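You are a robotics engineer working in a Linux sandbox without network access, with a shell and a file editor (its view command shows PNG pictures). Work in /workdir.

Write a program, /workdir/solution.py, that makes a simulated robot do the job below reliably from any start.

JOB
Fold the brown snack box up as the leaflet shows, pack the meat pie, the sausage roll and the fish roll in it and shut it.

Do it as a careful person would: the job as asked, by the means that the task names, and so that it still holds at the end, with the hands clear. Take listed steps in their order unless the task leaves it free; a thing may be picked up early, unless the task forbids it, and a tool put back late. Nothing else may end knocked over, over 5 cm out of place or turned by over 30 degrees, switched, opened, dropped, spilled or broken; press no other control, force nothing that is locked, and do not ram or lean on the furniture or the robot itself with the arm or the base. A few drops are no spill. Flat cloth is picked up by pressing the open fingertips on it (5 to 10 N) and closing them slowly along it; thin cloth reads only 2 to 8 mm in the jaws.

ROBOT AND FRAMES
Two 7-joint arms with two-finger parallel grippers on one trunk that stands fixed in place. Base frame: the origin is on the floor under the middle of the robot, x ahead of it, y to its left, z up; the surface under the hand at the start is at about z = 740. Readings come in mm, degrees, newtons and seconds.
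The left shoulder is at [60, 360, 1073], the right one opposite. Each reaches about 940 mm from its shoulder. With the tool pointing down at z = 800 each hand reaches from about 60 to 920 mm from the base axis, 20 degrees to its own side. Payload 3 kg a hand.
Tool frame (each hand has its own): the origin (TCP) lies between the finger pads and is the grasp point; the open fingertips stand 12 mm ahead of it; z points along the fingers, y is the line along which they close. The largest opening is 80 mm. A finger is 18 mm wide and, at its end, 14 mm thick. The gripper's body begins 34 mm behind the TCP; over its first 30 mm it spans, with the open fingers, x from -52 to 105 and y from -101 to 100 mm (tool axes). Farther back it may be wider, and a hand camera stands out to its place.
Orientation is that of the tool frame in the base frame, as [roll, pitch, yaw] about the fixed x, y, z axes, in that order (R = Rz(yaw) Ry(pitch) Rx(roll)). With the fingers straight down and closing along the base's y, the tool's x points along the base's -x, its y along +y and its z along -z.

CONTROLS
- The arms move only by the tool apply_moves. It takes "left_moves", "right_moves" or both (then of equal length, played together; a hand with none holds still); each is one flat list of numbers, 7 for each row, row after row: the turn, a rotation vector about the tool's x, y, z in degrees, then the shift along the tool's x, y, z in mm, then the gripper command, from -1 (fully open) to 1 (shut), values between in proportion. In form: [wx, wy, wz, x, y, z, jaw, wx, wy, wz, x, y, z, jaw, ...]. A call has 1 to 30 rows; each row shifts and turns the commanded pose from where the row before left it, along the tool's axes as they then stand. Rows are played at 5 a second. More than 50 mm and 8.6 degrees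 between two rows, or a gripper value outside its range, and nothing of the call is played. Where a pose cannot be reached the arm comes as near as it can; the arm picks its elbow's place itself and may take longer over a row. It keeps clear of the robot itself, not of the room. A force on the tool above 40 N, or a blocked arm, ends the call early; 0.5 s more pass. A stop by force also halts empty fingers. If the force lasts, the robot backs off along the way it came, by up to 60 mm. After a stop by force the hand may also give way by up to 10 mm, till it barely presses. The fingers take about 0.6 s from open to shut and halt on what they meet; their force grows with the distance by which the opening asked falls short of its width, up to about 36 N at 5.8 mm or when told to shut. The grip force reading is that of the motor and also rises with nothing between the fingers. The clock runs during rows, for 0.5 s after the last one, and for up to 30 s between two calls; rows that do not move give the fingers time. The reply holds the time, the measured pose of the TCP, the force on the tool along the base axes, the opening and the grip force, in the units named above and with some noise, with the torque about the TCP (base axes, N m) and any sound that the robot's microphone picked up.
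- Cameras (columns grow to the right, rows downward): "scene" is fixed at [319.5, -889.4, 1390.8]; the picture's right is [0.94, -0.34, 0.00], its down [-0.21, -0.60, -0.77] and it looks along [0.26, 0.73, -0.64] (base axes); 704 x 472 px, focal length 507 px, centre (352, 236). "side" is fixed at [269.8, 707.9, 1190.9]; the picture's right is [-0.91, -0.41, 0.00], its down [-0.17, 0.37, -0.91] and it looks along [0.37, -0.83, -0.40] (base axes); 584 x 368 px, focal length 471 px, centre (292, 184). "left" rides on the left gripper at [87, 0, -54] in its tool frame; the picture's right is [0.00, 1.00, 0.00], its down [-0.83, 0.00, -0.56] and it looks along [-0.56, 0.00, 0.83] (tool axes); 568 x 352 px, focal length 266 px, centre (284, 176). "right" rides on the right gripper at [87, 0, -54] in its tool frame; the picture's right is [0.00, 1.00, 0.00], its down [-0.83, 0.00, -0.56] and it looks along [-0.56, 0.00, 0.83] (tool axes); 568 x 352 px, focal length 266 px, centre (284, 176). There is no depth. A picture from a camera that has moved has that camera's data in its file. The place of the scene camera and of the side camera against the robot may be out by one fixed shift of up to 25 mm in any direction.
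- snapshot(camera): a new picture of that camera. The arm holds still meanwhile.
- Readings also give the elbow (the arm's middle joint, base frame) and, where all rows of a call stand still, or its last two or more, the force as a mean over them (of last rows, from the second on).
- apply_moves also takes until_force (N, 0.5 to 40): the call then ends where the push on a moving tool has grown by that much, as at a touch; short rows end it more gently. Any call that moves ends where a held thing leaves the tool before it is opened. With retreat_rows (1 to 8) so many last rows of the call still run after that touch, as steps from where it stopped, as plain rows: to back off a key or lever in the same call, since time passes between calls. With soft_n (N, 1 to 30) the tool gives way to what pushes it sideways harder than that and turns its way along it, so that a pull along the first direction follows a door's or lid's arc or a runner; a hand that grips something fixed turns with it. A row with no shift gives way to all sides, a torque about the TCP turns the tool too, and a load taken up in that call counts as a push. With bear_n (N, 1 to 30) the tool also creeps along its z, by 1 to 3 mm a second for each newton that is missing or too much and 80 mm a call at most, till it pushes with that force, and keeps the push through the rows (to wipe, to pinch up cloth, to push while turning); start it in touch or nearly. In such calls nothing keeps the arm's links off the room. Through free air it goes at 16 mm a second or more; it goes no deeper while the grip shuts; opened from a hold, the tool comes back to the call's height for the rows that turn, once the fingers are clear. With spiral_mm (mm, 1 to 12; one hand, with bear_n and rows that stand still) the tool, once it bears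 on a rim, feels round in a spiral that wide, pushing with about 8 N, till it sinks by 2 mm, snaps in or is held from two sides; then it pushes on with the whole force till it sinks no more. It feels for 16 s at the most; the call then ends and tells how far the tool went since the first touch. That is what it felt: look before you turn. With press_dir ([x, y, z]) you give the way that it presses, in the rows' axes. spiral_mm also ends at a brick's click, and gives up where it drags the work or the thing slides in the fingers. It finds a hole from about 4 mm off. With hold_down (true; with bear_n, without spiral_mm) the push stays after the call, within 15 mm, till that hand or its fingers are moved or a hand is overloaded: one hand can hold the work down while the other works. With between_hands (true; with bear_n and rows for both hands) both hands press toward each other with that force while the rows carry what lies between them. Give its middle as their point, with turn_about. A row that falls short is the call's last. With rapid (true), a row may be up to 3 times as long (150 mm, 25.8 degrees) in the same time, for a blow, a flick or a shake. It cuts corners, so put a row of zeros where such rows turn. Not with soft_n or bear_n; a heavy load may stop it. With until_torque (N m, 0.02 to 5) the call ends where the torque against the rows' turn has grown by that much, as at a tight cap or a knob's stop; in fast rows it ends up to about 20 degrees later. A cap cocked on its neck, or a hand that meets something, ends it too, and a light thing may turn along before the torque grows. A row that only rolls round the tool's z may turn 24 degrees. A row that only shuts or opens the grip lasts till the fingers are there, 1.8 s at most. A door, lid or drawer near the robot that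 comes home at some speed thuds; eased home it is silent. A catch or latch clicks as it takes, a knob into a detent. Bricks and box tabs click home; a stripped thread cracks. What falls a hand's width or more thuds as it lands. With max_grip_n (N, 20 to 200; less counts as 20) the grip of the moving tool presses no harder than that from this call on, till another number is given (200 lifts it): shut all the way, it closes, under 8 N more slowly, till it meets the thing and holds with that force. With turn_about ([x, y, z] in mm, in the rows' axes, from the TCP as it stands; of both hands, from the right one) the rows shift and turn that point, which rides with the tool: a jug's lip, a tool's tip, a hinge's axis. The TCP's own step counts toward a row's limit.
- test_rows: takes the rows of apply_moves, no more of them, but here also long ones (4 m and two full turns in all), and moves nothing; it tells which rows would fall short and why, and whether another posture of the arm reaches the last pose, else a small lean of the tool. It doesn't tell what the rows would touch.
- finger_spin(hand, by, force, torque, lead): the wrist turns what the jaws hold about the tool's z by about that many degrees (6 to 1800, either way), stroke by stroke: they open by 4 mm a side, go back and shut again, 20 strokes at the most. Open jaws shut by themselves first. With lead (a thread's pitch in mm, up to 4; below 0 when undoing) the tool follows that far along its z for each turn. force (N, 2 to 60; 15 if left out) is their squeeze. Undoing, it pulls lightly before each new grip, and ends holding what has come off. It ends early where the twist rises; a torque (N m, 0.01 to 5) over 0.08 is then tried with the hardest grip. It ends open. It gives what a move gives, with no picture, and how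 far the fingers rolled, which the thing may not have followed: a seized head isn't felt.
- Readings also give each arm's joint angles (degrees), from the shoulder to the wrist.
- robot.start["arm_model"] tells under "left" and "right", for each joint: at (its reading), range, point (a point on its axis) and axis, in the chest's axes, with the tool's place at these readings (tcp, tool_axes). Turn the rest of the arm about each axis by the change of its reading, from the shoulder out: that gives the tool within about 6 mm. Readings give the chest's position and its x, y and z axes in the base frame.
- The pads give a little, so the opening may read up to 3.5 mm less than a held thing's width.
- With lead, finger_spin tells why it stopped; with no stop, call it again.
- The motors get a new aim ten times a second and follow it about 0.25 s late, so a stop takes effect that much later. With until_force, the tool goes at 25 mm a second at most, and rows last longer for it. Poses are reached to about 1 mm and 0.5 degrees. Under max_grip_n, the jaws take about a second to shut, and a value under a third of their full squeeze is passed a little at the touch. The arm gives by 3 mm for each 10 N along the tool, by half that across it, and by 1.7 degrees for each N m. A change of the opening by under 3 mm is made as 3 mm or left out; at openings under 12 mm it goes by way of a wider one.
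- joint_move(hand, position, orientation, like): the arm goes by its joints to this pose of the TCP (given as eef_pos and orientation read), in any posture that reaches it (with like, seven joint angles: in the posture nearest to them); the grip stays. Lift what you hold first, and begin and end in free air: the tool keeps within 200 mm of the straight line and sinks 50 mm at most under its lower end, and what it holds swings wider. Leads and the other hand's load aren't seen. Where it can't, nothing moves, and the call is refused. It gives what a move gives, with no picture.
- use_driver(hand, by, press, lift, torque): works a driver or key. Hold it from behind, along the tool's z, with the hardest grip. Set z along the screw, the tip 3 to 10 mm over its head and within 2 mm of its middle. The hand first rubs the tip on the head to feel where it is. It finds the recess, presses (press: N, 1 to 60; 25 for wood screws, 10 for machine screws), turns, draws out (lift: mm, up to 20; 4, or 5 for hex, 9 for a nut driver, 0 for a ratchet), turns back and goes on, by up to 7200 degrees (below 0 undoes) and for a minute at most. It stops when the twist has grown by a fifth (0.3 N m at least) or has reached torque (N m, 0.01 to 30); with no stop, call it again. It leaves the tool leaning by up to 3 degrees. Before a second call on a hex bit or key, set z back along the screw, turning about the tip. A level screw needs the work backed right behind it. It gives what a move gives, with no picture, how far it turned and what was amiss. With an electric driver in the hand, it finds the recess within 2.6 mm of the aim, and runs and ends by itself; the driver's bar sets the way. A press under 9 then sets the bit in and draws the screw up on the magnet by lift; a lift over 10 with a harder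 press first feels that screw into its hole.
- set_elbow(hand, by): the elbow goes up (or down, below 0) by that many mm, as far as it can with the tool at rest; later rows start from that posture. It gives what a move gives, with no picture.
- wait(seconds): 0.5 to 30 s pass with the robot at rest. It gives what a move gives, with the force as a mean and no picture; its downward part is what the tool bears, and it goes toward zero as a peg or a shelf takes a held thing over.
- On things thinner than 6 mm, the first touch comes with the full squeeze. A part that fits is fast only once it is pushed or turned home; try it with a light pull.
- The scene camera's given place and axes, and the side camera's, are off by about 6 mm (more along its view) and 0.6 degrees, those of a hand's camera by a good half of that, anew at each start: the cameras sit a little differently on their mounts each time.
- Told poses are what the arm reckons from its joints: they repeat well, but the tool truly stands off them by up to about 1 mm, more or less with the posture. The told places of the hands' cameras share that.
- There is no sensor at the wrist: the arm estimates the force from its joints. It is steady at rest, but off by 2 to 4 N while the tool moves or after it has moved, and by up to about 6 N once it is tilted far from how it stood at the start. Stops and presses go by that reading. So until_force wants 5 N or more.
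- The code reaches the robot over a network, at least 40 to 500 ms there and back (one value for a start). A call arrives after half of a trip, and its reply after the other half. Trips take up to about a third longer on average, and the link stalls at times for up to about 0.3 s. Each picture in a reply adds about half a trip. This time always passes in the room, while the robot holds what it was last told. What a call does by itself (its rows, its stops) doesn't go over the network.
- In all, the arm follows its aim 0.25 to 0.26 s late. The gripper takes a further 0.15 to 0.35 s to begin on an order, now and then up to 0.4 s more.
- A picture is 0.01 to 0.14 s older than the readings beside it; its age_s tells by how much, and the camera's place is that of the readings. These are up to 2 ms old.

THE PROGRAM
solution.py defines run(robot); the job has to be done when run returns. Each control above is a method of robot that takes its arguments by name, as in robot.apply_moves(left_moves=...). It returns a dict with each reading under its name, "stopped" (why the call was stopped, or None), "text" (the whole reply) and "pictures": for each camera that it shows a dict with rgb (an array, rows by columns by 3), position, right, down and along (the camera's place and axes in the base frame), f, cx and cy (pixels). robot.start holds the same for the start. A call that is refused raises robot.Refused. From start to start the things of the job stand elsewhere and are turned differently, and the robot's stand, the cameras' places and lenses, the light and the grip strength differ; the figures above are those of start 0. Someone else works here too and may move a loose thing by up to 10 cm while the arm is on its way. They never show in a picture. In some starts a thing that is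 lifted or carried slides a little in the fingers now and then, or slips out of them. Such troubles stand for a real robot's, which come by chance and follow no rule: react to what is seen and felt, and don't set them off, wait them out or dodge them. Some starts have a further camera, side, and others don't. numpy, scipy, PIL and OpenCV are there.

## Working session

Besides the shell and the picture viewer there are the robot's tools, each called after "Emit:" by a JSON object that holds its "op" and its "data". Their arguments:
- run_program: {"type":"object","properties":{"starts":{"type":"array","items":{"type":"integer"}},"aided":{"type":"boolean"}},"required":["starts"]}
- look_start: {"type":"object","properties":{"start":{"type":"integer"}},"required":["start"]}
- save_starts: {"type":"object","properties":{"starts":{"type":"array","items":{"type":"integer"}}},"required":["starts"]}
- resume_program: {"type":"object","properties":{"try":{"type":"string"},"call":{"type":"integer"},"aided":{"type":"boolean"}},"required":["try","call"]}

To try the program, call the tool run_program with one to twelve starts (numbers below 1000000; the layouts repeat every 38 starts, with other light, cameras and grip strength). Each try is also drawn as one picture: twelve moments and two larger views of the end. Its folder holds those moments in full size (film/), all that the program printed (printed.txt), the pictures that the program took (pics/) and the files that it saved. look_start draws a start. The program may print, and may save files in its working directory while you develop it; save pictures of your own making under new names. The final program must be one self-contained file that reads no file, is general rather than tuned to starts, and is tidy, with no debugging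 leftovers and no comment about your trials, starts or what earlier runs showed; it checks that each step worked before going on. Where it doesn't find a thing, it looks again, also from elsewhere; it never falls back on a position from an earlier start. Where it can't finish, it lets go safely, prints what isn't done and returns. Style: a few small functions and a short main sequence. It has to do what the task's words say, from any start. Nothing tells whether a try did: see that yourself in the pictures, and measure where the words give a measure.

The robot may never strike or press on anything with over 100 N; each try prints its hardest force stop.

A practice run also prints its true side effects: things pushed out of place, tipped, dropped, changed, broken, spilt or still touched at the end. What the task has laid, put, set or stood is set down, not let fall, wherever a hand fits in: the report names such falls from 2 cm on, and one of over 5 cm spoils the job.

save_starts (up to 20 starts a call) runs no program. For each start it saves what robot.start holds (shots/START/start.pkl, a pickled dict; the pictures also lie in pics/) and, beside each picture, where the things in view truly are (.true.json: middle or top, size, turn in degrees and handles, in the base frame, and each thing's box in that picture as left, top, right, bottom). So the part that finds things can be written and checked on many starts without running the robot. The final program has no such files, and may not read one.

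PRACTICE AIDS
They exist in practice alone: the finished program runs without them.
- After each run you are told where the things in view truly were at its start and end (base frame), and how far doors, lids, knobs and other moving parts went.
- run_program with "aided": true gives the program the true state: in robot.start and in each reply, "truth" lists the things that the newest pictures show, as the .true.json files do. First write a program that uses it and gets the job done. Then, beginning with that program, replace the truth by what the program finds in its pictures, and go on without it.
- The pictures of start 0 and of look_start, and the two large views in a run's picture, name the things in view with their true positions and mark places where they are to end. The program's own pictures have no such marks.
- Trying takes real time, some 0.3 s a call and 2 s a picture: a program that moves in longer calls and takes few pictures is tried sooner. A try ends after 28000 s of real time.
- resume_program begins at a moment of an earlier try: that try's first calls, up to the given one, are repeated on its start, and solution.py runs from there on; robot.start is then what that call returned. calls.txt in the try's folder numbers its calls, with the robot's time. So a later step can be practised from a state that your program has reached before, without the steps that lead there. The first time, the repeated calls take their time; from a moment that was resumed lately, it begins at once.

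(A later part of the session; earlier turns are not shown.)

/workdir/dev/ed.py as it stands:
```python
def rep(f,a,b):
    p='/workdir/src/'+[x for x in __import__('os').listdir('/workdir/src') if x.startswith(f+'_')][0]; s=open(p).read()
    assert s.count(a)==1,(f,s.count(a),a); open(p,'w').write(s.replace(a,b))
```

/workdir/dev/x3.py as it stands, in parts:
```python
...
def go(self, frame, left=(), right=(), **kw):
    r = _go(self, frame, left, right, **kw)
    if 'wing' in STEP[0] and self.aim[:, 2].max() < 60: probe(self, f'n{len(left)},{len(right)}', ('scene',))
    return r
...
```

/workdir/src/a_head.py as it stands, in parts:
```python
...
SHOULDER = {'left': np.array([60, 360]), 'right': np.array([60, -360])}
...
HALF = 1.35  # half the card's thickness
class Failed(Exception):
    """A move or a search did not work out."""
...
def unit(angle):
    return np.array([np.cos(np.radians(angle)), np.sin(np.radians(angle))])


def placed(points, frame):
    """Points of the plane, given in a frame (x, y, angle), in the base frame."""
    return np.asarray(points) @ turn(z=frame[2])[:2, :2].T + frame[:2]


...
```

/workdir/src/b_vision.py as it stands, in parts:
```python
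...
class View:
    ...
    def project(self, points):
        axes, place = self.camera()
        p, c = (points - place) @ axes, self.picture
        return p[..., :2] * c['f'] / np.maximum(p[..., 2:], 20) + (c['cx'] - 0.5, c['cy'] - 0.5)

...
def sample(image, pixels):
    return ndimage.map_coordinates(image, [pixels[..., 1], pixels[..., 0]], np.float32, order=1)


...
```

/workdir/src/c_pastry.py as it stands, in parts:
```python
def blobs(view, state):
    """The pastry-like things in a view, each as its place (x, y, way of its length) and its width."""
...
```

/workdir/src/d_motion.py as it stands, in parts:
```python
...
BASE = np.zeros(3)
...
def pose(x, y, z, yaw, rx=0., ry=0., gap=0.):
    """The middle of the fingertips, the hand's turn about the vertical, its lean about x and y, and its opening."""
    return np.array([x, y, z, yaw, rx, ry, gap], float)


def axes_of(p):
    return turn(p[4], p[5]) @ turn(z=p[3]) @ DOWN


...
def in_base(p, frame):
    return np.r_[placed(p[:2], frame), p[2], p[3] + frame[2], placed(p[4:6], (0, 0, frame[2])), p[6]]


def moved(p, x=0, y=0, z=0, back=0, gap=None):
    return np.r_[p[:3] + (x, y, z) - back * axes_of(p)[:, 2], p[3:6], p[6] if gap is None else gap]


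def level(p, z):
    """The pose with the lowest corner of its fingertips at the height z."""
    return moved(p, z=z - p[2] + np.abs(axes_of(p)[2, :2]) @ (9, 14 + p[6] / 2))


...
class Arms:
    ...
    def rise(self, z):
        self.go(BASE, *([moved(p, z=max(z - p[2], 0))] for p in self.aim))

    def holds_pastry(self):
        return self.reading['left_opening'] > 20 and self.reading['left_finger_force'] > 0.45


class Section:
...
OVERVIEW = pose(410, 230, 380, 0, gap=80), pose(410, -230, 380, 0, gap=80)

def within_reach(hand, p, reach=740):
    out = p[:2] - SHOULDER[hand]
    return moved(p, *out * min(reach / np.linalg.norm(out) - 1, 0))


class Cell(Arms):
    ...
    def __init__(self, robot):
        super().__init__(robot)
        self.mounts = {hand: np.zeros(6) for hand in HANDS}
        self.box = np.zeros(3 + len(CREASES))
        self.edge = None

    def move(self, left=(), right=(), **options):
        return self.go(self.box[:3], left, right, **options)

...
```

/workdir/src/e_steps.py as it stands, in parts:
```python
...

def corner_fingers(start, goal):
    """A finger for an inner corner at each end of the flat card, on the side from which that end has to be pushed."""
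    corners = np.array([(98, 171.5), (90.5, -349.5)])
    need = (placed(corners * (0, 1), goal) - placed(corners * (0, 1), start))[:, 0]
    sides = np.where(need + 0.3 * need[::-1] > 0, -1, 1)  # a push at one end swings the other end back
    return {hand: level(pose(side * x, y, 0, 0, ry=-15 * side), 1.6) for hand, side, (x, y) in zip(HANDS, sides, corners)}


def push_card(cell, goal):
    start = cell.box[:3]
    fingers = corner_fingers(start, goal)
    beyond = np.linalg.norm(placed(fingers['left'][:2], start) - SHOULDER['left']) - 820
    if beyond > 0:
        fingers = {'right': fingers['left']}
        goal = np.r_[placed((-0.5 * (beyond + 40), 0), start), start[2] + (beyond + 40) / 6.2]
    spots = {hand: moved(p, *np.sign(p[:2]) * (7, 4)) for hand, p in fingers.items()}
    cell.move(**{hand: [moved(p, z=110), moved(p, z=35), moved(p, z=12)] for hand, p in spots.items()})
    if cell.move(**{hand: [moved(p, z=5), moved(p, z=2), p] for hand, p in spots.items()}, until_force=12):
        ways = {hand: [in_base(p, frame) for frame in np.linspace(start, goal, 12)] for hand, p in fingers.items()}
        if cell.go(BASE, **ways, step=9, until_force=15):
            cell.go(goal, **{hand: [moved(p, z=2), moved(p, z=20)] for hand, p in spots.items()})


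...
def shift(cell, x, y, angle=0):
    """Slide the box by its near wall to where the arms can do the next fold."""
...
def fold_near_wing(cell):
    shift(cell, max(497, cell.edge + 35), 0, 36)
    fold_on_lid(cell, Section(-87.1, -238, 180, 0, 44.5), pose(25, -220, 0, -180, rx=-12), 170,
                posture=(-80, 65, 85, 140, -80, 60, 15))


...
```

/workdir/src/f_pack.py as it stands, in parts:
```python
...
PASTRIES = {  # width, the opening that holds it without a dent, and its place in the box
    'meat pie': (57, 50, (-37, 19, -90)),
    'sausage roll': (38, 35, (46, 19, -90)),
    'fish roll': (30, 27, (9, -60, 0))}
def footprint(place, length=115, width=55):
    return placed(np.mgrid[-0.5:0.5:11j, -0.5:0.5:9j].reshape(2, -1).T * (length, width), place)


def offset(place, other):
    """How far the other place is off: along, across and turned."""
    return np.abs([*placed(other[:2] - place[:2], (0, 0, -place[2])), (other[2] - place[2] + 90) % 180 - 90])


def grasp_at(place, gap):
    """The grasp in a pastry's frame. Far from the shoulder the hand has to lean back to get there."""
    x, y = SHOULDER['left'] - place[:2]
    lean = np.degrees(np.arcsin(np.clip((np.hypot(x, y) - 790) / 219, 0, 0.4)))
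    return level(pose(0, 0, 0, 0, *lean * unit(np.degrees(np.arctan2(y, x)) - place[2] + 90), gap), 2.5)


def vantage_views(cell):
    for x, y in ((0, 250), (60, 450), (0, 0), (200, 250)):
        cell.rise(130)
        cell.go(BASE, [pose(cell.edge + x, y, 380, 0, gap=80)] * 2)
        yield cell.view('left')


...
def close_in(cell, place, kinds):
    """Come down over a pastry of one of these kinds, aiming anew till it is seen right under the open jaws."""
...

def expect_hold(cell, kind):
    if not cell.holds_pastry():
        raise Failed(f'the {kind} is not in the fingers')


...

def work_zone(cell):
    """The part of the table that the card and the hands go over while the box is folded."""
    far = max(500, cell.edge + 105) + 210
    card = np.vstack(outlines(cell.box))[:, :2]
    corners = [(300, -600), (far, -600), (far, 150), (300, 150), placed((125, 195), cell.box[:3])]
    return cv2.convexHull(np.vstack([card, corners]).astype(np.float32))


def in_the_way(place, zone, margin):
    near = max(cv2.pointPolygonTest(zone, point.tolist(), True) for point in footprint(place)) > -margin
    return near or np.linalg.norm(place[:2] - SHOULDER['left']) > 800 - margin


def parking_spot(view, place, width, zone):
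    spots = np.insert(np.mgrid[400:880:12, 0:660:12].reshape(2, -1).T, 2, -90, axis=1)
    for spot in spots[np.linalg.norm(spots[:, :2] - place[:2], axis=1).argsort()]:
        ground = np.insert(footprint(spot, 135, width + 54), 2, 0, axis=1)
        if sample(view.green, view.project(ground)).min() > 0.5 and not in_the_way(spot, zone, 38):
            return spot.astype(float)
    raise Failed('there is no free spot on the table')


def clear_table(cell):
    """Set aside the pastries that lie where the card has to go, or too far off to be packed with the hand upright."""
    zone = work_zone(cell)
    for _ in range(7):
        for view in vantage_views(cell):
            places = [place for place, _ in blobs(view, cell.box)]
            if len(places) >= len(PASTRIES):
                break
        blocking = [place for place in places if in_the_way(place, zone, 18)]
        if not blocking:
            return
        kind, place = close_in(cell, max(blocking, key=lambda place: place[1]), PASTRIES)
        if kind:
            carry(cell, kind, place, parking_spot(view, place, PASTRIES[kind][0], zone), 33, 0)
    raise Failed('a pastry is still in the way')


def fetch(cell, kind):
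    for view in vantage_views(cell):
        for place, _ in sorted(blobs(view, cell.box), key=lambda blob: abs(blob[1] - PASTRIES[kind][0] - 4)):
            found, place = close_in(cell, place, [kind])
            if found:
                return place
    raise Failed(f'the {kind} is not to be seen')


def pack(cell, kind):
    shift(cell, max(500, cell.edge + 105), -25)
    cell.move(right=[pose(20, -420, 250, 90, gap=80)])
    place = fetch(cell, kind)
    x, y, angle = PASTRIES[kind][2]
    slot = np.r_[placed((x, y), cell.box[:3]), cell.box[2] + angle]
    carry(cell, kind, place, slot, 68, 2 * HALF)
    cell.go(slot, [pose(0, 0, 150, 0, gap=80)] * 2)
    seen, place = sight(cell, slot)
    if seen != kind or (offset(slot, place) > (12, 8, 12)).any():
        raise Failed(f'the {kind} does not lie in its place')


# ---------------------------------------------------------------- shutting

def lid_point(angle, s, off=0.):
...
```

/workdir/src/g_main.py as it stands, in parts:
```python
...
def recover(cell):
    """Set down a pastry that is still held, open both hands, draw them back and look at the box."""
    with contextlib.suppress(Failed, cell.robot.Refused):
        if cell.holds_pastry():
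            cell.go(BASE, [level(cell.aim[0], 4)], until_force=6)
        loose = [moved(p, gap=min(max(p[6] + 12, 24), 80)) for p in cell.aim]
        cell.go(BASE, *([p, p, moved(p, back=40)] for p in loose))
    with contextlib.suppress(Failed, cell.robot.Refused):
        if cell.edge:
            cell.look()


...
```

```bash
cd /workdir; python - <<'E'
exec(open('/workdir/dev/ed.py').read())
s=open('src/e_steps.py').read()
old=s[s.index('def corner_fingers'):s.index("    spots = {hand")]
rep('e',old,'''CORNERS = np.array([(98, 171.5), (90.5, -349.5)])  # a finger in the flat card's inner corners, front and back


def corner_finger(hand, corner, side, frames):
    """A finger in the near (-1) or far (1) corner, leaning as much as the arm needs to get there."""
    yaw = {'left': -180, 'right': 180}[hand] * (side > 0)
    for lean in (15, 25, 35):
        finger = level(pose(*corner * (side, 1), 0, yaw, ry=-lean * side), 1.6)
        if all(stretch(hand, in_base(finger, frame)) < 785 for frame in frames):
            return finger, True
    return finger, False


def plan_push(start, goal):
    """Push each end of the card from the side it needs. A front end too far for the left hand is fetched first."""
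    need = (placed(CORNERS * (0, 1), goal) - placed(CORNERS * (0, 1), start))[:, 0]
    sides = np.where(need + 0.3 * need[::-1] > 0, -1, 1)  # a push at one end swings the other end back
    left, reached = corner_finger('left', CORNERS[0], sides[0], (start, goal))
    if reached:
        return {'left': left, 'right': corner_finger('right', CORNERS[1], sides[1], (start, goal))[0]}, goal
    return {'right': corner_finger('right', CORNERS[0], 1, [start])[0]}, np.r_[placed((-50, 0), start), start[2] + 16]


def push_card(cell, goal):
    start = cell.box[:3]
    fingers, goal = plan_push(start, goal)
    if 'left' not in fingers:
        cell.go(BASE, [OVERVIEW[0]])
''')
rep('d','''def within_reach(''','''def stretch(hand, p):
    """The distance from the shoulder to the wrist."""
    return np.linalg.norm(p[:3] - 219 * axes_of(p)[:, 2] - (*SHOULDER[hand], 333))


def within_reach(''')
rep('e',"    shift(cell, max(497, cell.edge + 35), 0, 36)\n","    x = max(497, cell.edge + 35)\n    shift(cell, x, 0.4 * (x - 497), 36)\n")
rep('d',"        self.edge = None\n","        self.edge, self.loaded = None, False\n")
rep('d','''
    def holds_pastry(self):
        return self.reading['left_opening'] > 20 and self.reading['left_finger_force'] > 0.45
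''','')
rep('g','if cell.holds_pastry():','if cell.loaded:\n            cell.loaded = False')
s=open('src/f_pack.py').read()
old=s[s.index('def expect_hold'):s.index("def work_zone")]
rep('f',old,'''def covered(points, pastries):
    return any((np.abs(placed(points - place[:2], (0, 0, -place[2]))) < (58, width / 2)).all(1).any()
               for place, width in pastries)


def make_room(cell, pastry, seen):
    """Push a pastry along its length if a neighbour lies where the fingers have to go. Returns its place."""
    (place, width), others = pastry, [other for other in seen if other is not pastry]
    ends = [end for end in (1, -1) if not covered(footprint(place, 230, 26) + 25 * end * unit(place[2]), others)]
    if not ends or not covered(footprint(place, 22, width + 44), others):
        return place
    end = min(ends, key=lambda end: np.linalg.norm(placed((80 * end, 0), place) - (cell.edge + 150, 330)))
    finger = moved(grasp_at(place, 12), x=-80 * end, z=2)
    cell.go(place, [moved(finger, z=130), moved(finger, z=40)])
    if lower(cell, place, finger):
        cell.go(place, [moved(finger, x=94 * end)], until_force=8)
    cell.rise(130)
    return np.r_[placed((80 * end, 0), place), place[2]]


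def lower(cell, frame, p):
    """Go down to a pose, or to a touch just short of it. Returns False where something is in the way."""
    for _ in range(3):
        if cell.go(frame, [p, p], until_force=6) or cell.aim[0, 2] < p[2] + 7:
            return True
    return False


def expect_hold(cell, kind):
    cell.loaded = cell.reading['left_opening'] > 20 and cell.reading['left_finger_force'] > 0.45
    if not cell.loaded:
        raise Failed(f'the {kind} is not in the fingers')


def take(cell, kind, place):
    """Close the jaws, which stand open over the pastry, and return the grasp."""
    width, gap, _ = PASTRIES[kind]
    grasp = grasp_at(place, width + 18)
    if not lower(cell, place, grasp):
        raise Failed(f'something is in the way beside the {kind}')
    grasp[2], grasp[6] = grasp[2] + max(cell.aim[0, 2] - grasp[2], 0) * 1.5, gap
    cell.go(place, [grasp])
    expect_hold(cell, kind)
    return grasp


def carry(cell, kind, grasp, place, goal, height):
    cell.go(place, [moved(grasp, z=z) for z in (3, 8, 16, height)], step=15)
    expect_hold(cell, kind)
    frames = np.linspace(place, goal, int(max(np.abs(goal - place) / (18, 18, 5))) + 2)
    cell.go(BASE, [in_base(moved(grasp, z=height), frame) for frame in frames])
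    expect_hold(cell, kind)


def transfer(cell, kind, place, goal, height, floor):
    """Carry a pastry at this height and set it down on a floor of that height, or else take it back."""
    grasp = take(cell, kind, place)
    carry(cell, kind, grasp, place, goal, height)
    if not lower(cell, goal, moved(grasp, z=floor + 2)):
        carry(cell, kind, moved(grasp, z=height - 16), goal, place, 16)
        raise Failed(f'something lies where the {kind} has to go')
    loose, cell.loaded = moved(cell.aim[0], gap=PASTRIES[kind][0] + 7), False
    cell.go(BASE, [loose, loose, level(loose, 80)], step=20)


''')
rep('f','''    for spot in spots[np.linalg.norm(spots[:, :2] - place[:2], axis=1).argsort()]:
        ground = np.insert(footprint(spot, 135, width + 54), 2, 0, axis=1)
        if sample(view.green, view.project(ground)).min() > 0.5 and not in_the_way(spot, zone, 38):
            return spot.astype(float)
''','''    for margin in (40, 0):
        for spot in spots[np.linalg.norm(spots[:, :2] - place[:2], axis=1).argsort()]:
            ground = np.insert(footprint(spot, 135 + margin, width + 54 + margin), 2, 0, axis=1)
            if sample(view.green, view.project(ground)).min() > 0.5 and not in_the_way(spot, zone, 38):
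                return spot.astype(float)
''')
s=open('src/f_pack.py').read()
old=s[s.index('    for _ in range(7):'):s.index("    cell.go(slot, [pose(0, 0, 150")]
rep('f',old,'''    for _ in range(7):
        for view in vantage_views(cell):
            seen = blobs(view, cell.box)
            if len(seen) >= len(PASTRIES):
                break
        blocking = [pastry for pastry in seen if in_the_way(pastry[0], zone, 18)]
        if not blocking:
            return
        pastry = max(blocking, key=lambda pastry: pastry[0][1])
        kind, place = close_in(cell, make_room(cell, pastry, seen), PASTRIES)
        if kind:
            transfer(cell, kind, place, parking_spot(view, place, PASTRIES[kind][0], zone), 33, 0)
    raise Failed('a pastry is still in the way')


def slot_of(cell, kind):
    x, y, angle = PASTRIES[kind][2]
    return np.r_[placed((x, y), cell.box[:3]), cell.box[2] + angle]


def fetch(cell, kind):
    packed = [slot_of(cell, other) for other in list(PASTRIES)[:list(PASTRIES).index(kind)]]
    for view in vantage_views(cell):
        seen = blobs(view, cell.box)
        loose = [pastry for pastry in seen if all((offset(slot, pastry[0]) > (30, 20, 20)).any() for slot in packed)]
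        for pastry in sorted(loose, key=lambda pastry: abs(pastry[1] - PASTRIES[kind][0] - 4)):
            found, place = close_in(cell, make_room(cell, pastry, seen), [kind])
            if found:
                return place
    raise Failed(f'the {kind} is not to be seen')


def pack(cell, kind):
    shift(cell, max(500, cell.edge + 105), -25)
    cell.move(right=[pose(20, -420, 250, 90, gap=80)])
    slot = slot_of(cell, kind)
    transfer(cell, kind, fetch(cell, kind), slot, 68, 2 * HALF)
''')
E
python mk.py tries=2; sed -n '/^def take/,/^def work_zone/p' src/f_pack.py | head -5
```

```text
1207 lines
def take(cell, kind, place):
    """Close the jaws, which stand open over the pastry, and return the grasp."""
    width, gap, _ = PASTRIES[kind]
    grasp = grasp_at(place, width + 18)
    if not lower(cell, place, grasp):
```

```bash
cd /workdir; ls; wc -l src/*.py; cat src/f_pack.py
```

```text
dev
mk.py
pics
runs
shots
solution.py
src
start0
   62 src/a_head.py
  168 src/b_vision.py
   20 src/c_pastry.py
  210 src/d_motion.py
  342 src/e_steps.py
  246 src/f_pack.py
   70 src/g_main.py
   86 src/z_debug.py
 1204 total


# ---------------------------------------------------------------- pastries

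PASTRIES = {  # width, the opening that holds it without a dent, and its place in the box
    'meat pie': (57, 50, (-37, 19, -90)),
    'sausage roll': (38, 35, (46, 19, -90)),
    'fish roll': (30, 27, (9, -60, 0))}


def footprint(place, length=115, width=55):
    return placed(np.mgrid[-0.5:0.5:11j, -0.5:0.5:9j].reshape(2, -1).T * (length, width), place)


def offset(place, other):
    """How far the other place is off: along, across and turned."""
    return np.abs([*placed(other[:2] - place[:2], (0, 0, -place[2])), (other[2] - place[2] + 90) % 180 - 90])


def grasp_at(place, gap):
    """The grasp in a pastry's frame. Far from the shoulder the hand has to lean back to get there."""
    x, y = SHOULDER['left'] - place[:2]
    lean = np.degrees(np.arcsin(np.clip((np.hypot(x, y) - 790) / 219, 0, 0.4)))
    return level(pose(0, 0, 0, 0, *lean * unit(np.degrees(np.arctan2(y, x)) - place[2] + 90), gap), 2.5)


def vantage_views(cell):
    for x, y in ((0, 250), (60, 450), (0, 0), (200, 250)):
        cell.rise(130)
        cell.go(BASE, [pose(cell.edge + x, y, 380, 0, gap=80)] * 2)
        yield cell.view('left')


def sight(cell, place):
    """The kind and place of the pastry nearest to where one is expected."""
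    seen = [blob for blob in blobs(cell.view('left'), cell.box) if np.linalg.norm(blob[0][:2] - place[:2]) < 130]
    if not seen:
        return None, place
    found, width = min(seen, key=lambda blob: np.linalg.norm(blob[0][:2] - place[:2]))
    found[2] = place[2] + (found[2] - place[2] + 90) % 180 - 90
    return min(PASTRIES, key=lambda kind: abs(PASTRIES[kind][0] + 2 - width)), found


def close_in(cell, place, kinds):
    """Come down over a pastry of one of these kinds, aiming anew till it is seen right under the open jaws."""
    for _ in range(4):
        cell.go(place, [moved(level(grasp_at(place, 80), 30), back=120)] * 2)
        kind, found = sight(cell, place)
        if kind not in kinds:
            break
        if (offset(place, found) < (30, 30, 20)).all():
            grasp = grasp_at(found, PASTRIES[kind][0] + 18)
            cell.go(found, [level(grasp, 100), level(grasp, 62)])
            cell.go(found, [level(grasp, 42)] * 2, until_force=6)
            check, place = sight(cell, found)
            if check and (offset(found, place) < (12, 5, 8)).all():
                return kind, found
            cell.rise(130)
        else:
            place = found
    return None, place


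def covered(points, pastries):
    return any((np.abs(placed(points - place[:2], (0, 0, -place[2]))) < (58, width / 2)).all(1).any()
               for place, width in pastries)


def make_room(cell, pastry, seen):
    """Push a pastry along its length if a neighbour lies where the fingers have to go. Returns its place."""
    (place, width), others = pastry, [other for other in seen if other is not pastry]
    ends = [end for end in (1, -1) if not covered(footprint(place, 230, 26) + 25 * end * unit(place[2]), others)]
    if not ends or not covered(footprint(place, 22, width + 44), others):
        return place
    end = min(ends, key=lambda end: np.linalg.norm(placed((80 * end, 0), place) - (cell.edge + 150, 330)))
    finger = moved(grasp_at(place, 12), x=-80 * end, z=2)
    cell.go(place, [moved(finger, z=130), moved(finger, z=40)])
    if lower(cell, place, finger):
        cell.go(place, [moved(finger, x=94 * end)], until_force=8)
    cell.rise(130)
    return np.r_[placed((80 * end, 0), place), place[2]]


def lower(cell, frame, p):
    """Go down to a pose, or to a touch just short of it. Returns False where something is in the way."""
    for _ in range(3):
        if cell.go(frame, [p, p], until_force=6) or cell.aim[0, 2] < p[2] + 7:
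            return True
    return False


def expect_hold(cell, kind):
    cell.loaded = cell.reading['left_opening'] > 20 and cell.reading['left_finger_force'] > 0.45
    if not cell.loaded:
        raise Failed(f'the {kind} is not in the fingers')


def take(cell, kind, place):
    """Close the jaws, which stand open over the pastry, and return the grasp."""
    width, gap, _ = PASTRIES[kind]
    grasp = grasp_at(place, width + 18)
    if not lower(cell, place, grasp):
        raise Failed(f'something is in the way beside the {kind}')
    grasp[2], grasp[6] = grasp[2] + max(cell.aim[0, 2] - grasp[2], 0) * 1.5, gap
    cell.go(place, [grasp])
    expect_hold(cell, kind)
    return grasp


def carry(cell, kind, grasp, place, goal, height):
    cell.go(place, [moved(grasp, z=z) for z in (3, 8, 16, height)], step=15)
    expect_hold(cell, kind)
    frames = np.linspace(place, goal, int(max(np.abs(goal - place) / (18, 18, 5))) + 2)
    cell.go(BASE, [in_base(moved(grasp, z=height), frame) for frame in frames])
    expect_hold(cell, kind)


def transfer(cell, kind, place, goal, height, floor):
    """Carry a pastry at this height and set it down on a floor of that height, or else take it back."""
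    grasp = take(cell, kind, place)
    carry(cell, kind, grasp, place, goal, height)
    if not lower(cell, goal, moved(grasp, z=floor + 2)):
        carry(cell, kind, moved(grasp, z=height - 16), goal, place, 16)
        raise Failed(f'something lies where the {kind} has to go')
    loose, cell.loaded = moved(cell.aim[0], gap=PASTRIES[kind][0] + 7), False
    cell.go(BASE, [loose, loose, level(loose, 80)], step=20)


def work_zone(cell):
    """The part of the table that the card and the hands go over while the box is folded."""
    far = max(500, cell.edge + 105) + 210
    card = np.vstack(outlines(cell.box))[:, :2]
    corners = [(300, -600), (far, -600), (far, 150), (300, 150), placed((125, 195), cell.box[:3])]
    return cv2.convexHull(np.vstack([card, corners]).astype(np.float32))


def in_the_way(place, zone, margin):
    near = max(cv2.pointPolygonTest(zone, point.tolist(), True) for point in footprint(place)) > -margin
    return near or np.linalg.norm(place[:2] - SHOULDER['left']) > 800 - margin


def parking_spot(view, place, width, zone):
    spots = np.insert(np.mgrid[400:880:12, 0:660:12].reshape(2, -1).T, 2, -90, axis=1)
    for margin in (40, 0):
        for spot in spots[np.linalg.norm(spots[:, :2] - place[:2], axis=1).argsort()]:
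            ground = np.insert(footprint(spot, 135 + margin, width + 54 + margin), 2, 0, axis=1)
            if sample(view.green, view.project(ground)).min() > 0.5 and not in_the_way(spot, zone, 38):
                return spot.astype(float)
    raise Failed('there is no free spot on the table')


def clear_table(cell):
    """Set aside the pastries that lie where the card has to go, or too far off to be packed with the hand upright."""
    zone = work_zone(cell)
    for _ in range(7):
        for view in vantage_views(cell):
            seen = blobs(view, cell.box)
            if len(seen) >= len(PASTRIES):
                break
        blocking = [pastry for pastry in seen if in_the_way(pastry[0], zone, 18)]
        if not blocking:
            return
        pastry = max(blocking, key=lambda pastry: pastry[0][1])
        kind, place = close_in(cell, make_room(cell, pastry, seen), PASTRIES)
        if kind:
            transfer(cell, kind, place, parking_spot(view, place, PASTRIES[kind][0], zone), 33, 0)
    raise Failed('a pastry is still in the way')


def slot_of(cell, kind):
    x, y, angle = PASTRIES[kind][2]
    return np.r_[placed((x, y), cell.box[:3]), cell.box[2] + angle]


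def fetch(cell, kind):
    packed = [slot_of(cell, other) for other in list(PASTRIES)[:list(PASTRIES).index(kind)]]
    for view in vantage_views(cell):
        seen = blobs(view, cell.box)
        loose = [pastry for pastry in seen if all((offset(slot, pastry[0]) > (30, 20, 20)).any() for slot in packed)]
        for pastry in sorted(loose, key=lambda pastry: abs(pastry[1] - PASTRIES[kind][0] - 4)):
            found, place = close_in(cell, make_room(cell, pastry, seen), [kind])
            if found:
                return place
    raise Failed(f'the {kind} is not to be seen')


def pack(cell, kind):
    shift(cell, max(500, cell.edge + 105), -25)
    cell.move(right=[pose(20, -420, 250, 90, gap=80)])
    slot = slot_of(cell, kind)
    transfer(cell, kind, fetch(cell, kind), slot, 68, 2 * HALF)
    cell.go(slot, [pose(0, 0, 150, 0, gap=80)] * 2)
    seen, place = sight(cell, slot)
    if seen != kind or (offset(slot, place) > (12, 8, 12)).any():
        raise Failed(f'the {kind} does not lie in its place')


# ---------------------------------------------------------------- shutting

def lid_point(angle, s, off=0.):
    """(y, z) of the lid's outer face, s from its crease, with the back wall upright."""
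    return (-96.4, 54.35) + s * unit(90 - angle) + (HALF + off) * unit(180 - angle)


def on_lid_back(angle, off=0):
    s = np.interp(angle, (0, 42, 60), (165, 90, 55))
    return Section(0, 0, 90, 90).at(*lid_point(angle, s, off), -np.interp(angle, (0, 30), (38, 28)), -9)


def on_flap(lid, flap, s=25, off=0):
    point = lid_point(lid, 183, -HALF) + s * unit(90 - lid - flap) + (HALF + off) * unit(180 - lid - flap)
    return Section(0, 0, 90, -90).at(*point, 22)


def astride_lid(angle, out=0, up=0, gap=60):
    """Open jaws over the box's back edge: one finger steadies the back wall and the other one bears on the lid."""
    rest = 90 - angle
    lean = rest + np.degrees(np.arcsin((unit(rest) @ (12.35, 0.9) + HALF) / gap))
    return FRONT.at(-97 - out, 42 + up, -lean, gap / 2, gap)


def swing_lid_over(cell):
    lid = Section(0, -96.6, -90, 90, 236)
    way = [lid.on(angle, np.interp(angle, (25, 70), (55, 35)), 18) for angle in np.linspace(17, 90, 22)]
    grip = pose(91.5, 55, 38, -90, rx=-38)
    take_wall(cell, 'left', grip, 24,
              right=[pose(0, -420, 230, 90, rx=20), moved(way[0], y=-70, z=60), moved(way[0], y=-50), way[0]])
    cell.move([moved(grip, z=-z) for z in (1, 2, 3)])
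    cell.move(right=way + [on_lid_back(angle) for angle in np.linspace(0, 42, 15)])
    clear = moved(grip, back=35, gap=24)
    cell.move([grip, *leave_wall(grip, 24)[:2], clear, moved(clear, y=90, z=20, gap=0), pose(0, 160, 140, -90, rx=-22)])
    cell.move(right=[on_lid_back(angle) for angle in (*np.linspace(42, 60, 9), *[60] * 5)])


def shut_lid(cell):
    """Swing the lid over, steer its flap in behind the front wall, and press it home."""
    swing_lid_over(cell)
    cell.move([on_flap(60, 58, off=off) for off in (25, 8, 2)] + [on_flap(60, 66), on_flap(60, 75)])
    cell.move(right=[moved(on_lid_back(60), y=-20, z=25), astride_lid(57, 25, 45), astride_lid(57, 12, 8),
                     astride_lid(58, 4), astride_lid(60), astride_lid(60)])
    course = ((61, 83, 25), (62, 90, 27), (64, 96, 29), (66, 102, 30), (68, 104, 30), (70, 105, 30), (72, 105, 30),
              (74, 105, 30), (76, 105, 30), (78, 103, 26), (80, 100, 21), (82, 97, 15))
    cell.move([on_flap(*key) for key in course], [astride_lid(key[0]) for key in course], step=4)
    cell.move([on_flap(82, 97, 15, off) for off in (2, 4, 8, 16)] + [pose(0, 160, 90, -90, rx=-22)])
    cell.move(right=[astride_lid(angle) for angle in (*range(83, 93), *[92] * 15, 90, 86)]
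              + [astride_lid(82, 3), astride_lid(80, 15, 10), astride_lid(80, 40, 100)])
```

```bash
cd /workdir; cat src/a_head.py src/d_motion.py src/g_main.py
```

```text
"""Fold the snack box, pack the three pastries in it and shut it.

Lengths are in mm and angles in degrees; z is the height over the table. Most poses are given in the box's frame:
its origin is the middle of the box's floor, y points to the front wall and x to the side wall far from the robot.
"""
import contextlib
import re
from functools import partial

import cv2
import numpy as np
from scipy import ndimage, optimize
from scipy.spatial.transform import Rotation

TABLE = np.array([0, 0, 740.])
SHOULDER = {'left': np.array([60, 360]), 'right': np.array([60, -360])}
HANDS = tuple(SHOULDER)
HALF = 1.35  # half the card's thickness


class Failed(Exception):
    """A move or a search did not work out."""


def turn(x=0., y=0., z=0.):
    return cv2.Rodrigues(np.radians([x, y, z]))[0]


def unit(angle):
    return np.array([np.cos(np.radians(angle)), np.sin(np.radians(angle))])


def placed(points, frame):
    """Points of the plane, given in a frame (x, y, angle), in the base frame."""
    return np.asarray(points) @ turn(z=frame[2])[:2, :2].T + frame[:2]


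def blank():
    """The cut card. Each panel has a parent, a crease (a point of it and the way across it) and an outline."""
    def whole(half):
        return half + [(-x, y) for x, y in half[::-1]]
    panels = {
        'floor': (None, None, whole([(91.5, 96.5), (91.5, -96.6)])),
        'front wall': ('floor', (0, 96.5, 90), whole([(91.5, 96.5), (91.5, 149.5)])),
        'inner wall': ('front wall', (0, 149.5, 90), whole([(88.5, 149.5), (86, 209), (68, 209), (66, 212), (35, 212),
                                                            (33, 209)])),
        'back wall': ('floor', (0, -96.6, -90), whole([(90, -96.6), (90, -149.6)])),
        'lid': ('back wall', (0, -149.6, -90), whole([(87.1, -149.6), (87.1, -332.6)])),
        'flap': ('lid', (0, -332.6, -90), whole([(81, -332.6), (71, -377)]))}
    for name, s in (('near', -1), ('far', 1)):
        side = [(91.5, 93.2), (144.7, 93.2), (144.7, -93.2), (91.5, -93.2)]
        wing = [(87.1, -155), (100, -159), (112.5, -170), (123, -186), (132, -206), (132, -308), (87.1, -325)]
        panels[name + ' side'] = ('floor', (91.5 * s, 0, 90 - 90 * s), np.multiply(side, (s, 1)))
        panels[name + ' wing'] = ('lid', (87.1 * s, 0, 90 - 90 * s), np.multiply(wing, (s, 1)))
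        for end, e, tip in (('front', 1, 154.3), ('back', -1, 152.6)):
            ear = [(93.5, 93.2), (93.5, tip), (132, tip), (142.7, tip - 19), (142.7, 93.2)]
            panels[f'{name} {end} ear'] = (name + ' side', (0, 93.2 * e, 90 * e), np.multiply(ear, (s, e)))
    return panels


PANELS = blank()
CREASES = list(PANELS)[1:]


# ---------------------------------------------------------------- moving

DOWN = np.diag([-1., 1, -1])
BASE = np.zeros(3)
ELBOW_OUT = 28  # the third joint's angle that keeps the forearms clear of each other


def pose(x, y, z, yaw, rx=0., ry=0., gap=0.):
    """The middle of the fingertips, the hand's turn about the vertical, its lean about x and y, and its opening."""
    return np.array([x, y, z, yaw, rx, ry, gap], float)


def axes_of(p):
    return turn(p[4], p[5]) @ turn(z=p[3]) @ DOWN


def tcp_of(p):
    return p[:3] + TABLE - 12 * axes_of(p)[:, 2]


def in_base(p, frame):
    return np.r_[placed(p[:2], frame), p[2], p[3] + frame[2], placed(p[4:6], (0, 0, frame[2])), p[6]]


def moved(p, x=0, y=0, z=0, back=0, gap=None):
    return np.r_[p[:3] + (x, y, z) - back * axes_of(p)[:, 2], p[3:6], p[6] if gap is None else gap]


def level(p, z):
    """The pose with the lowest corner of its fingertips at the height z."""
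    return moved(p, z=z - p[2] + np.abs(axes_of(p)[2, :2]) @ (9, 14 + p[6] / 2))


def tipped(p, pivot, tilt, share=1.):
    """The pose swung about a level axis; the hand's own lean follows by this share."""
    return np.r_[pivot + turn(*tilt) @ (p[:3] - pivot), p[3], p[4:6] + share * np.asarray(tilt), p[6]]


def row(start, end):
    axes = axes_of(start)
    spin = Rotation.from_matrix(axes.T @ axes_of(end)).as_rotvec(degrees=True)
    return [*spin, *axes.T @ (tcp_of(end) - tcp_of(start)), np.clip(1 - end[6] / 40, -1, 1)]


class Arms:
    """Plays ways made of poses. `aim` holds both hands' commanded poses, in the base frame."""

    def __init__(self, robot):
        self.robot, self.reading, self.clicks = robot, robot.start, 0
        self.aim = np.array([pose(0, 0, 0, 0, gap=80)] * 2)
        self.aim = self.measured()

    def measured(self):
        poses = self.aim.copy()
        for hand, p in zip(HANDS, poses):
            axes = Rotation.from_euler('xyz', self.reading[hand + '_orientation'], degrees=True).as_matrix()
            p[:3] = self.reading[hand + '_eef_pos'] + 12 * axes[:, 2] - TABLE
            x, y, z = axes[:, 2]
            p[4:6] = np.degrees(np.arctan2(np.hypot(x, y), -z)) * np.array([y, -x]) / (np.hypot(x, y) + 1e-9)
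            x, y, _ = turn(p[4], p[5]).T @ -axes[:, 0]
            p[3] += (np.degrees(np.arctan2(y, x)) - p[3] + 180) % 360 - 180
        return poses

    def split(self, goals, step):
        """Cut the way from the aim through the goals into rows."""
        path, last = [], self.aim
        for goal in goals:
            change = goal - last
            need = max(np.linalg.norm(change[:, :3], axis=1).max() / step,
                       np.linalg.norm(change[:, 3:6], axis=1).max() / 8, 1)
            rows = np.linspace(last, goal, int(np.ceil(need - 1e-6)) + 1)[1:]
            rows[:, :, 6] = goal[:, 6]
            path += list(rows)
            last = goal
        return path

    def play(self, path, **guard):
        poses = np.array([self.aim] + path)
        moves = {hand + '_moves': [float(v) for a, b in zip(poses[:-1, k], poses[1:, k]) for v in row(a, b)]
                 for k, hand in enumerate(HANDS)}
        self.reading, self.aim = self.robot.apply_moves(**moves, **guard), path[-1]
        self.clicks += self.reading['text'].count('click')
        stop = self.reading['stopped'] or re.search('hand out of reach.*', self.reading['text'])
        if stop:
            self.aim = self.measured()
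        return stop and (stop if isinstance(stop, str) else stop.group())

    def go(self, frame, left=(), right=(), step=40, **guard):
        """Move both hands together through their poses. Returns False where the guard ended the move at a touch."""
        ways = [[in_base(p, frame) for p in way] or [aim] for way, aim in zip((left, right), self.aim)]
        goals = [np.array([way[min(k, len(way) - 1)] for way in ways]) for k in range(max(map(len, ways)))]
        path, restarts = self.split(goals, step), 0
        # Jaws that settle on something report a lost hold, and a hand that only holds the card down may feel a jolt.
        passing = ['held thing'] + [f'({hand} hand): the force' for hand, way in zip(HANDS, (left, right)) if not way]
        while path:
            stop = self.play(path[:30], **guard)
            if not stop:
                path = path[30:]
            elif any(reason in stop for reason in passing) and restarts < 6:
                path = self.split(path[int(re.search(r'row (\d+)', stop).group(1)) - 1:], step)
                restarts += 1 if 'held thing' in stop else 3
            elif guard and 'reach' not in stop:
                return False
            else:
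                raise Failed(stop)
        return True

    def swing(self, hand, frame, p, posture=None):
        """Go by the joints, to come out in this posture, or else in the usual one with the elbow a little outward."""
        k, p = HANDS.index(hand), in_base(p, frame)
        if posture is None:
            x, y = p[:2] - SHOULDER[hand]
            side = 2 * k - 1
            bearing, stoop = np.degrees(np.arctan2(side * y, x)), 0.16 * (np.hypot(x, y) - 480)
            posture = bearing - ELBOW_OUT, stoop, ELBOW_OUT, 135 - stoop, -stoop / 2, 50, bearing - side * p[3]
        orientation = Rotation.from_matrix(axes_of(p)).as_euler('xyz', degrees=True)
        self.reading = self.robot.joint_move(hand=hand, position=tcp_of(p).tolist(), orientation=orientation.tolist(),
                                             like=[float(v) for v in posture])
        self.aim[k, :6] = p[:6]
        self.aim = self.measured()

    def rise(self, z):
        self.go(BASE, *([moved(p, z=max(z - p[2], 0))] for p in self.aim))


class Section:
    """An upright plane across a crease: u runs from (x, y) along `way`, and the hand leans that way."""

    def __init__(self, x, y, way, yaw, length=0., offset=9):
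        self.origin, self.way, self.yaw, self.length, self.offset = np.array([x, y]), way, yaw, length, offset

    def at(self, u, z, lean, offset=None, gap=0):
        """The pose whose fingertips have their middle `offset` further out than the point (u, z)."""
        du, dz = unit(-lean) * (self.offset if offset is None else offset)
        return pose(*self.origin + (u + du) * unit(self.way), z + dz, self.yaw, *lean * unit(self.way + 90), gap)

    def on(self, angle, lean=25, bite=10):
        """The side of the fingers against the panel folded to `angle`, their tips `bite` in from its edge."""
        edge = self.length * unit(angle) + HALF * unit(angle - 90) + (0, HALF)
        return self.at(*edge - bite * unit(max(angle, 90 - lean)), lean)


# ---------------------------------------------------------------- keeping track of the box

HOME = {'left': pose(-100, 150, 220, -90, gap=80), 'right': pose(20, -280, 250, 90, gap=80)}
OVERVIEW = pose(410, 230, 380, 0, gap=80), pose(410, -230, 380, 0, gap=80)


def stretch(hand, p):
    """The distance from the shoulder to the wrist."""
    return np.linalg.norm(p[:3] - 219 * axes_of(p)[:, 2] - (*SHOULDER[hand], 333))


def within_reach(hand, p, reach=740):
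    out = p[:2] - SHOULDER[hand]
    return moved(p, *out * min(reach / np.linalg.norm(out) - 1, 0))


class Cell(Arms):
    """The arms and what their cameras have found out: the table's edge, and the box's place and creases."""

    def __init__(self, robot):
        super().__init__(robot)
        self.mounts = {hand: np.zeros(6) for hand in HANDS}
        self.box = np.zeros(3 + len(CREASES))
        self.edge, self.loaded = None, False

    def move(self, left=(), right=(), **options):
        return self.go(self.box[:3], left, right, **options)

    def angle(self, crease):
        return self.box[3 + CREASES.index(crease)]

    def view(self, hand):
        return View(hand, self.robot.snapshot(camera=hand)['pictures'][hand], self.mounts[hand])

    def views_from(self, left, right):
        self.rise(130)
        self.go(BASE, [within_reach('left', left)] * 2, [within_reach('right', right)] * 2)
        for hand, p in zip(HANDS, self.aim):
            if abs(self.reading[hand + '_joint angles'][2] - ELBOW_OUT) > 10:
                self.swing(hand, BASE, p)
        return [self.view(hand) for hand in HANDS]

    def fit(self, views, expected):
        """Follow the box from its last state; the creases in `expected` may have come to any angle."""
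        state = self.box.copy()
        slack = np.r_[30, 30, 10, np.where(np.abs(state[3:]) > 4, 2, 0.5)]
        places = {3 + CREASES.index(crease): angle for crease, angle in expected.items()}
        state[list(places)], slack[list(places)] = list(places.values()), 5
        state = settle(views, state)
        for k, angle in places.items():
            trials = [np.r_[state[:k], angle + off, state[k + 1:]] for off in np.arange(-angle - 20, 110 - angle, 4)]
            state = max([state] + trials, key=lambda trial: overlap(views, trial) - 6 * abs(trial[k] - angle))
        return fit_edges(views, settle(views, state), slack)

    def look(self, expected=None):
        """Find the box anew, from above its two ends or else from higher up."""
        expected = expected or {}
        views = self.views_from(*(in_base(HOME[hand], self.box[:3]) for hand in HANDS))
        state, support = self.fit(views, expected)
        if support < 70:
            views += self.views_from(*OVERVIEW)
            self.box = search(views, state)
            state, support = self.fit(views, expected)
        if support < 70:
            raise Failed('the box is not to be seen')
        self.box = state


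# ---------------------------------------------------------------- the job

def ears(side, angle):
    return {f'{side} {end} ear': angle for end in ('front', 'back')}


STEPS = [  # what is done, how, and the angles at which the creases should rest after it
    ('find the card', survey, None),
    ('clear the table', clear_table, None),
    ('lay the card along the edge', bring_to_edge, None),
    ('fold up the near side', fold_near_side, {'near side': 89, **ears('near', -32)}),
    ('loosen the crease of the inner wall', crease_inner_wall, {'inner wall': 16}),
    ('fold up the far side', fold_far_side, {'far side': 88, **ears('far', -26)}),
    ('turn in the front ears', turn_front_ears, {'near front ear': 80, 'far front ear': 80}),
    ('turn in the back ears', turn_back_ears, {'near back ear': 80, 'far back ear': 80}),
    ('fold the inner wall', fold_inner_wall, {'inner wall': 84}),
    ('raise the front wall', raise_front_wall, {'front wall': 49, 'inner wall': 82}),
    ('roll the inner wall over', roll_inner_wall, {'front wall': 90, 'inner wall': 180, 'near side': 90, 'far side': 90,
                                                   'near front ear': 90, 'far front ear': 90}),
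    ('tuck in the back ears', tuck_back_ears, {'near back ear': 96, 'far back ear': 96}),
    ('raise the back wall', raise_back_wall, {'back wall': 26}),
    ('fold the near wing', fold_near_wing, {'back wall': 24, 'near wing': 95}),
    ('fold the far wing', fold_far_wing, {'back wall': 24, 'far wing': 95}),
    ('fold the flap', fold_flap, {'back wall': 24, 'flap': 58}),
    ('pack the meat pie', partial(pack, kind='meat pie'), None),
    ('pack the sausage roll', partial(pack, kind='sausage roll'), None),
    ('pack the fish roll', partial(pack, kind='fish roll'), {}),
    ('shut the lid', shut_lid, {'back wall': 90, 'lid': 90, 'flap': 90})]


def attempt(cell, name, action, expected):
    """Do a step and check it; where it went wrong, let go, look at how things stand and try again."""
    for _ in range(3):
        try:
            action(cell)
            if expected is not None:
                cell.look(expected)
            wrong = [crease for crease, angle in (expected or {}).items()
                     if angle > 0 and abs(cell.angle(crease) - angle) > min(14, angle / 2)]
            if not wrong:
                return True
            print(f'Could not {name}: the {wrong[0]} stands at {cell.angle(wrong[0]):.0f} degrees.')
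        except (Failed, cell.robot.Refused) as trouble:
            print(f'Could not {name}: {trouble}.')
            recover(cell)
    return False


def recover(cell):
    """Set down a pastry that is still held, open both hands, draw them back and look at the box."""
    with contextlib.suppress(Failed, cell.robot.Refused):
        if cell.loaded:
            cell.loaded = False
            cell.go(BASE, [level(cell.aim[0], 4)], until_force=6)
        loose = [moved(p, gap=min(max(p[6] + 12, 24), 80)) for p in cell.aim]
        cell.go(BASE, *([p, p, moved(p, back=40)] for p in loose))
    with contextlib.suppress(Failed, cell.robot.Refused):
        if cell.edge:
            cell.look()


def run(robot):
    cell = Cell(robot)
    for k, step in enumerate(STEPS):
        if not attempt(cell, *step):
            print('Not done:', ', '.join(name for name, *_ in STEPS[k:]) + '.')
            return
    print('The box is folded, packed and shut.')
```

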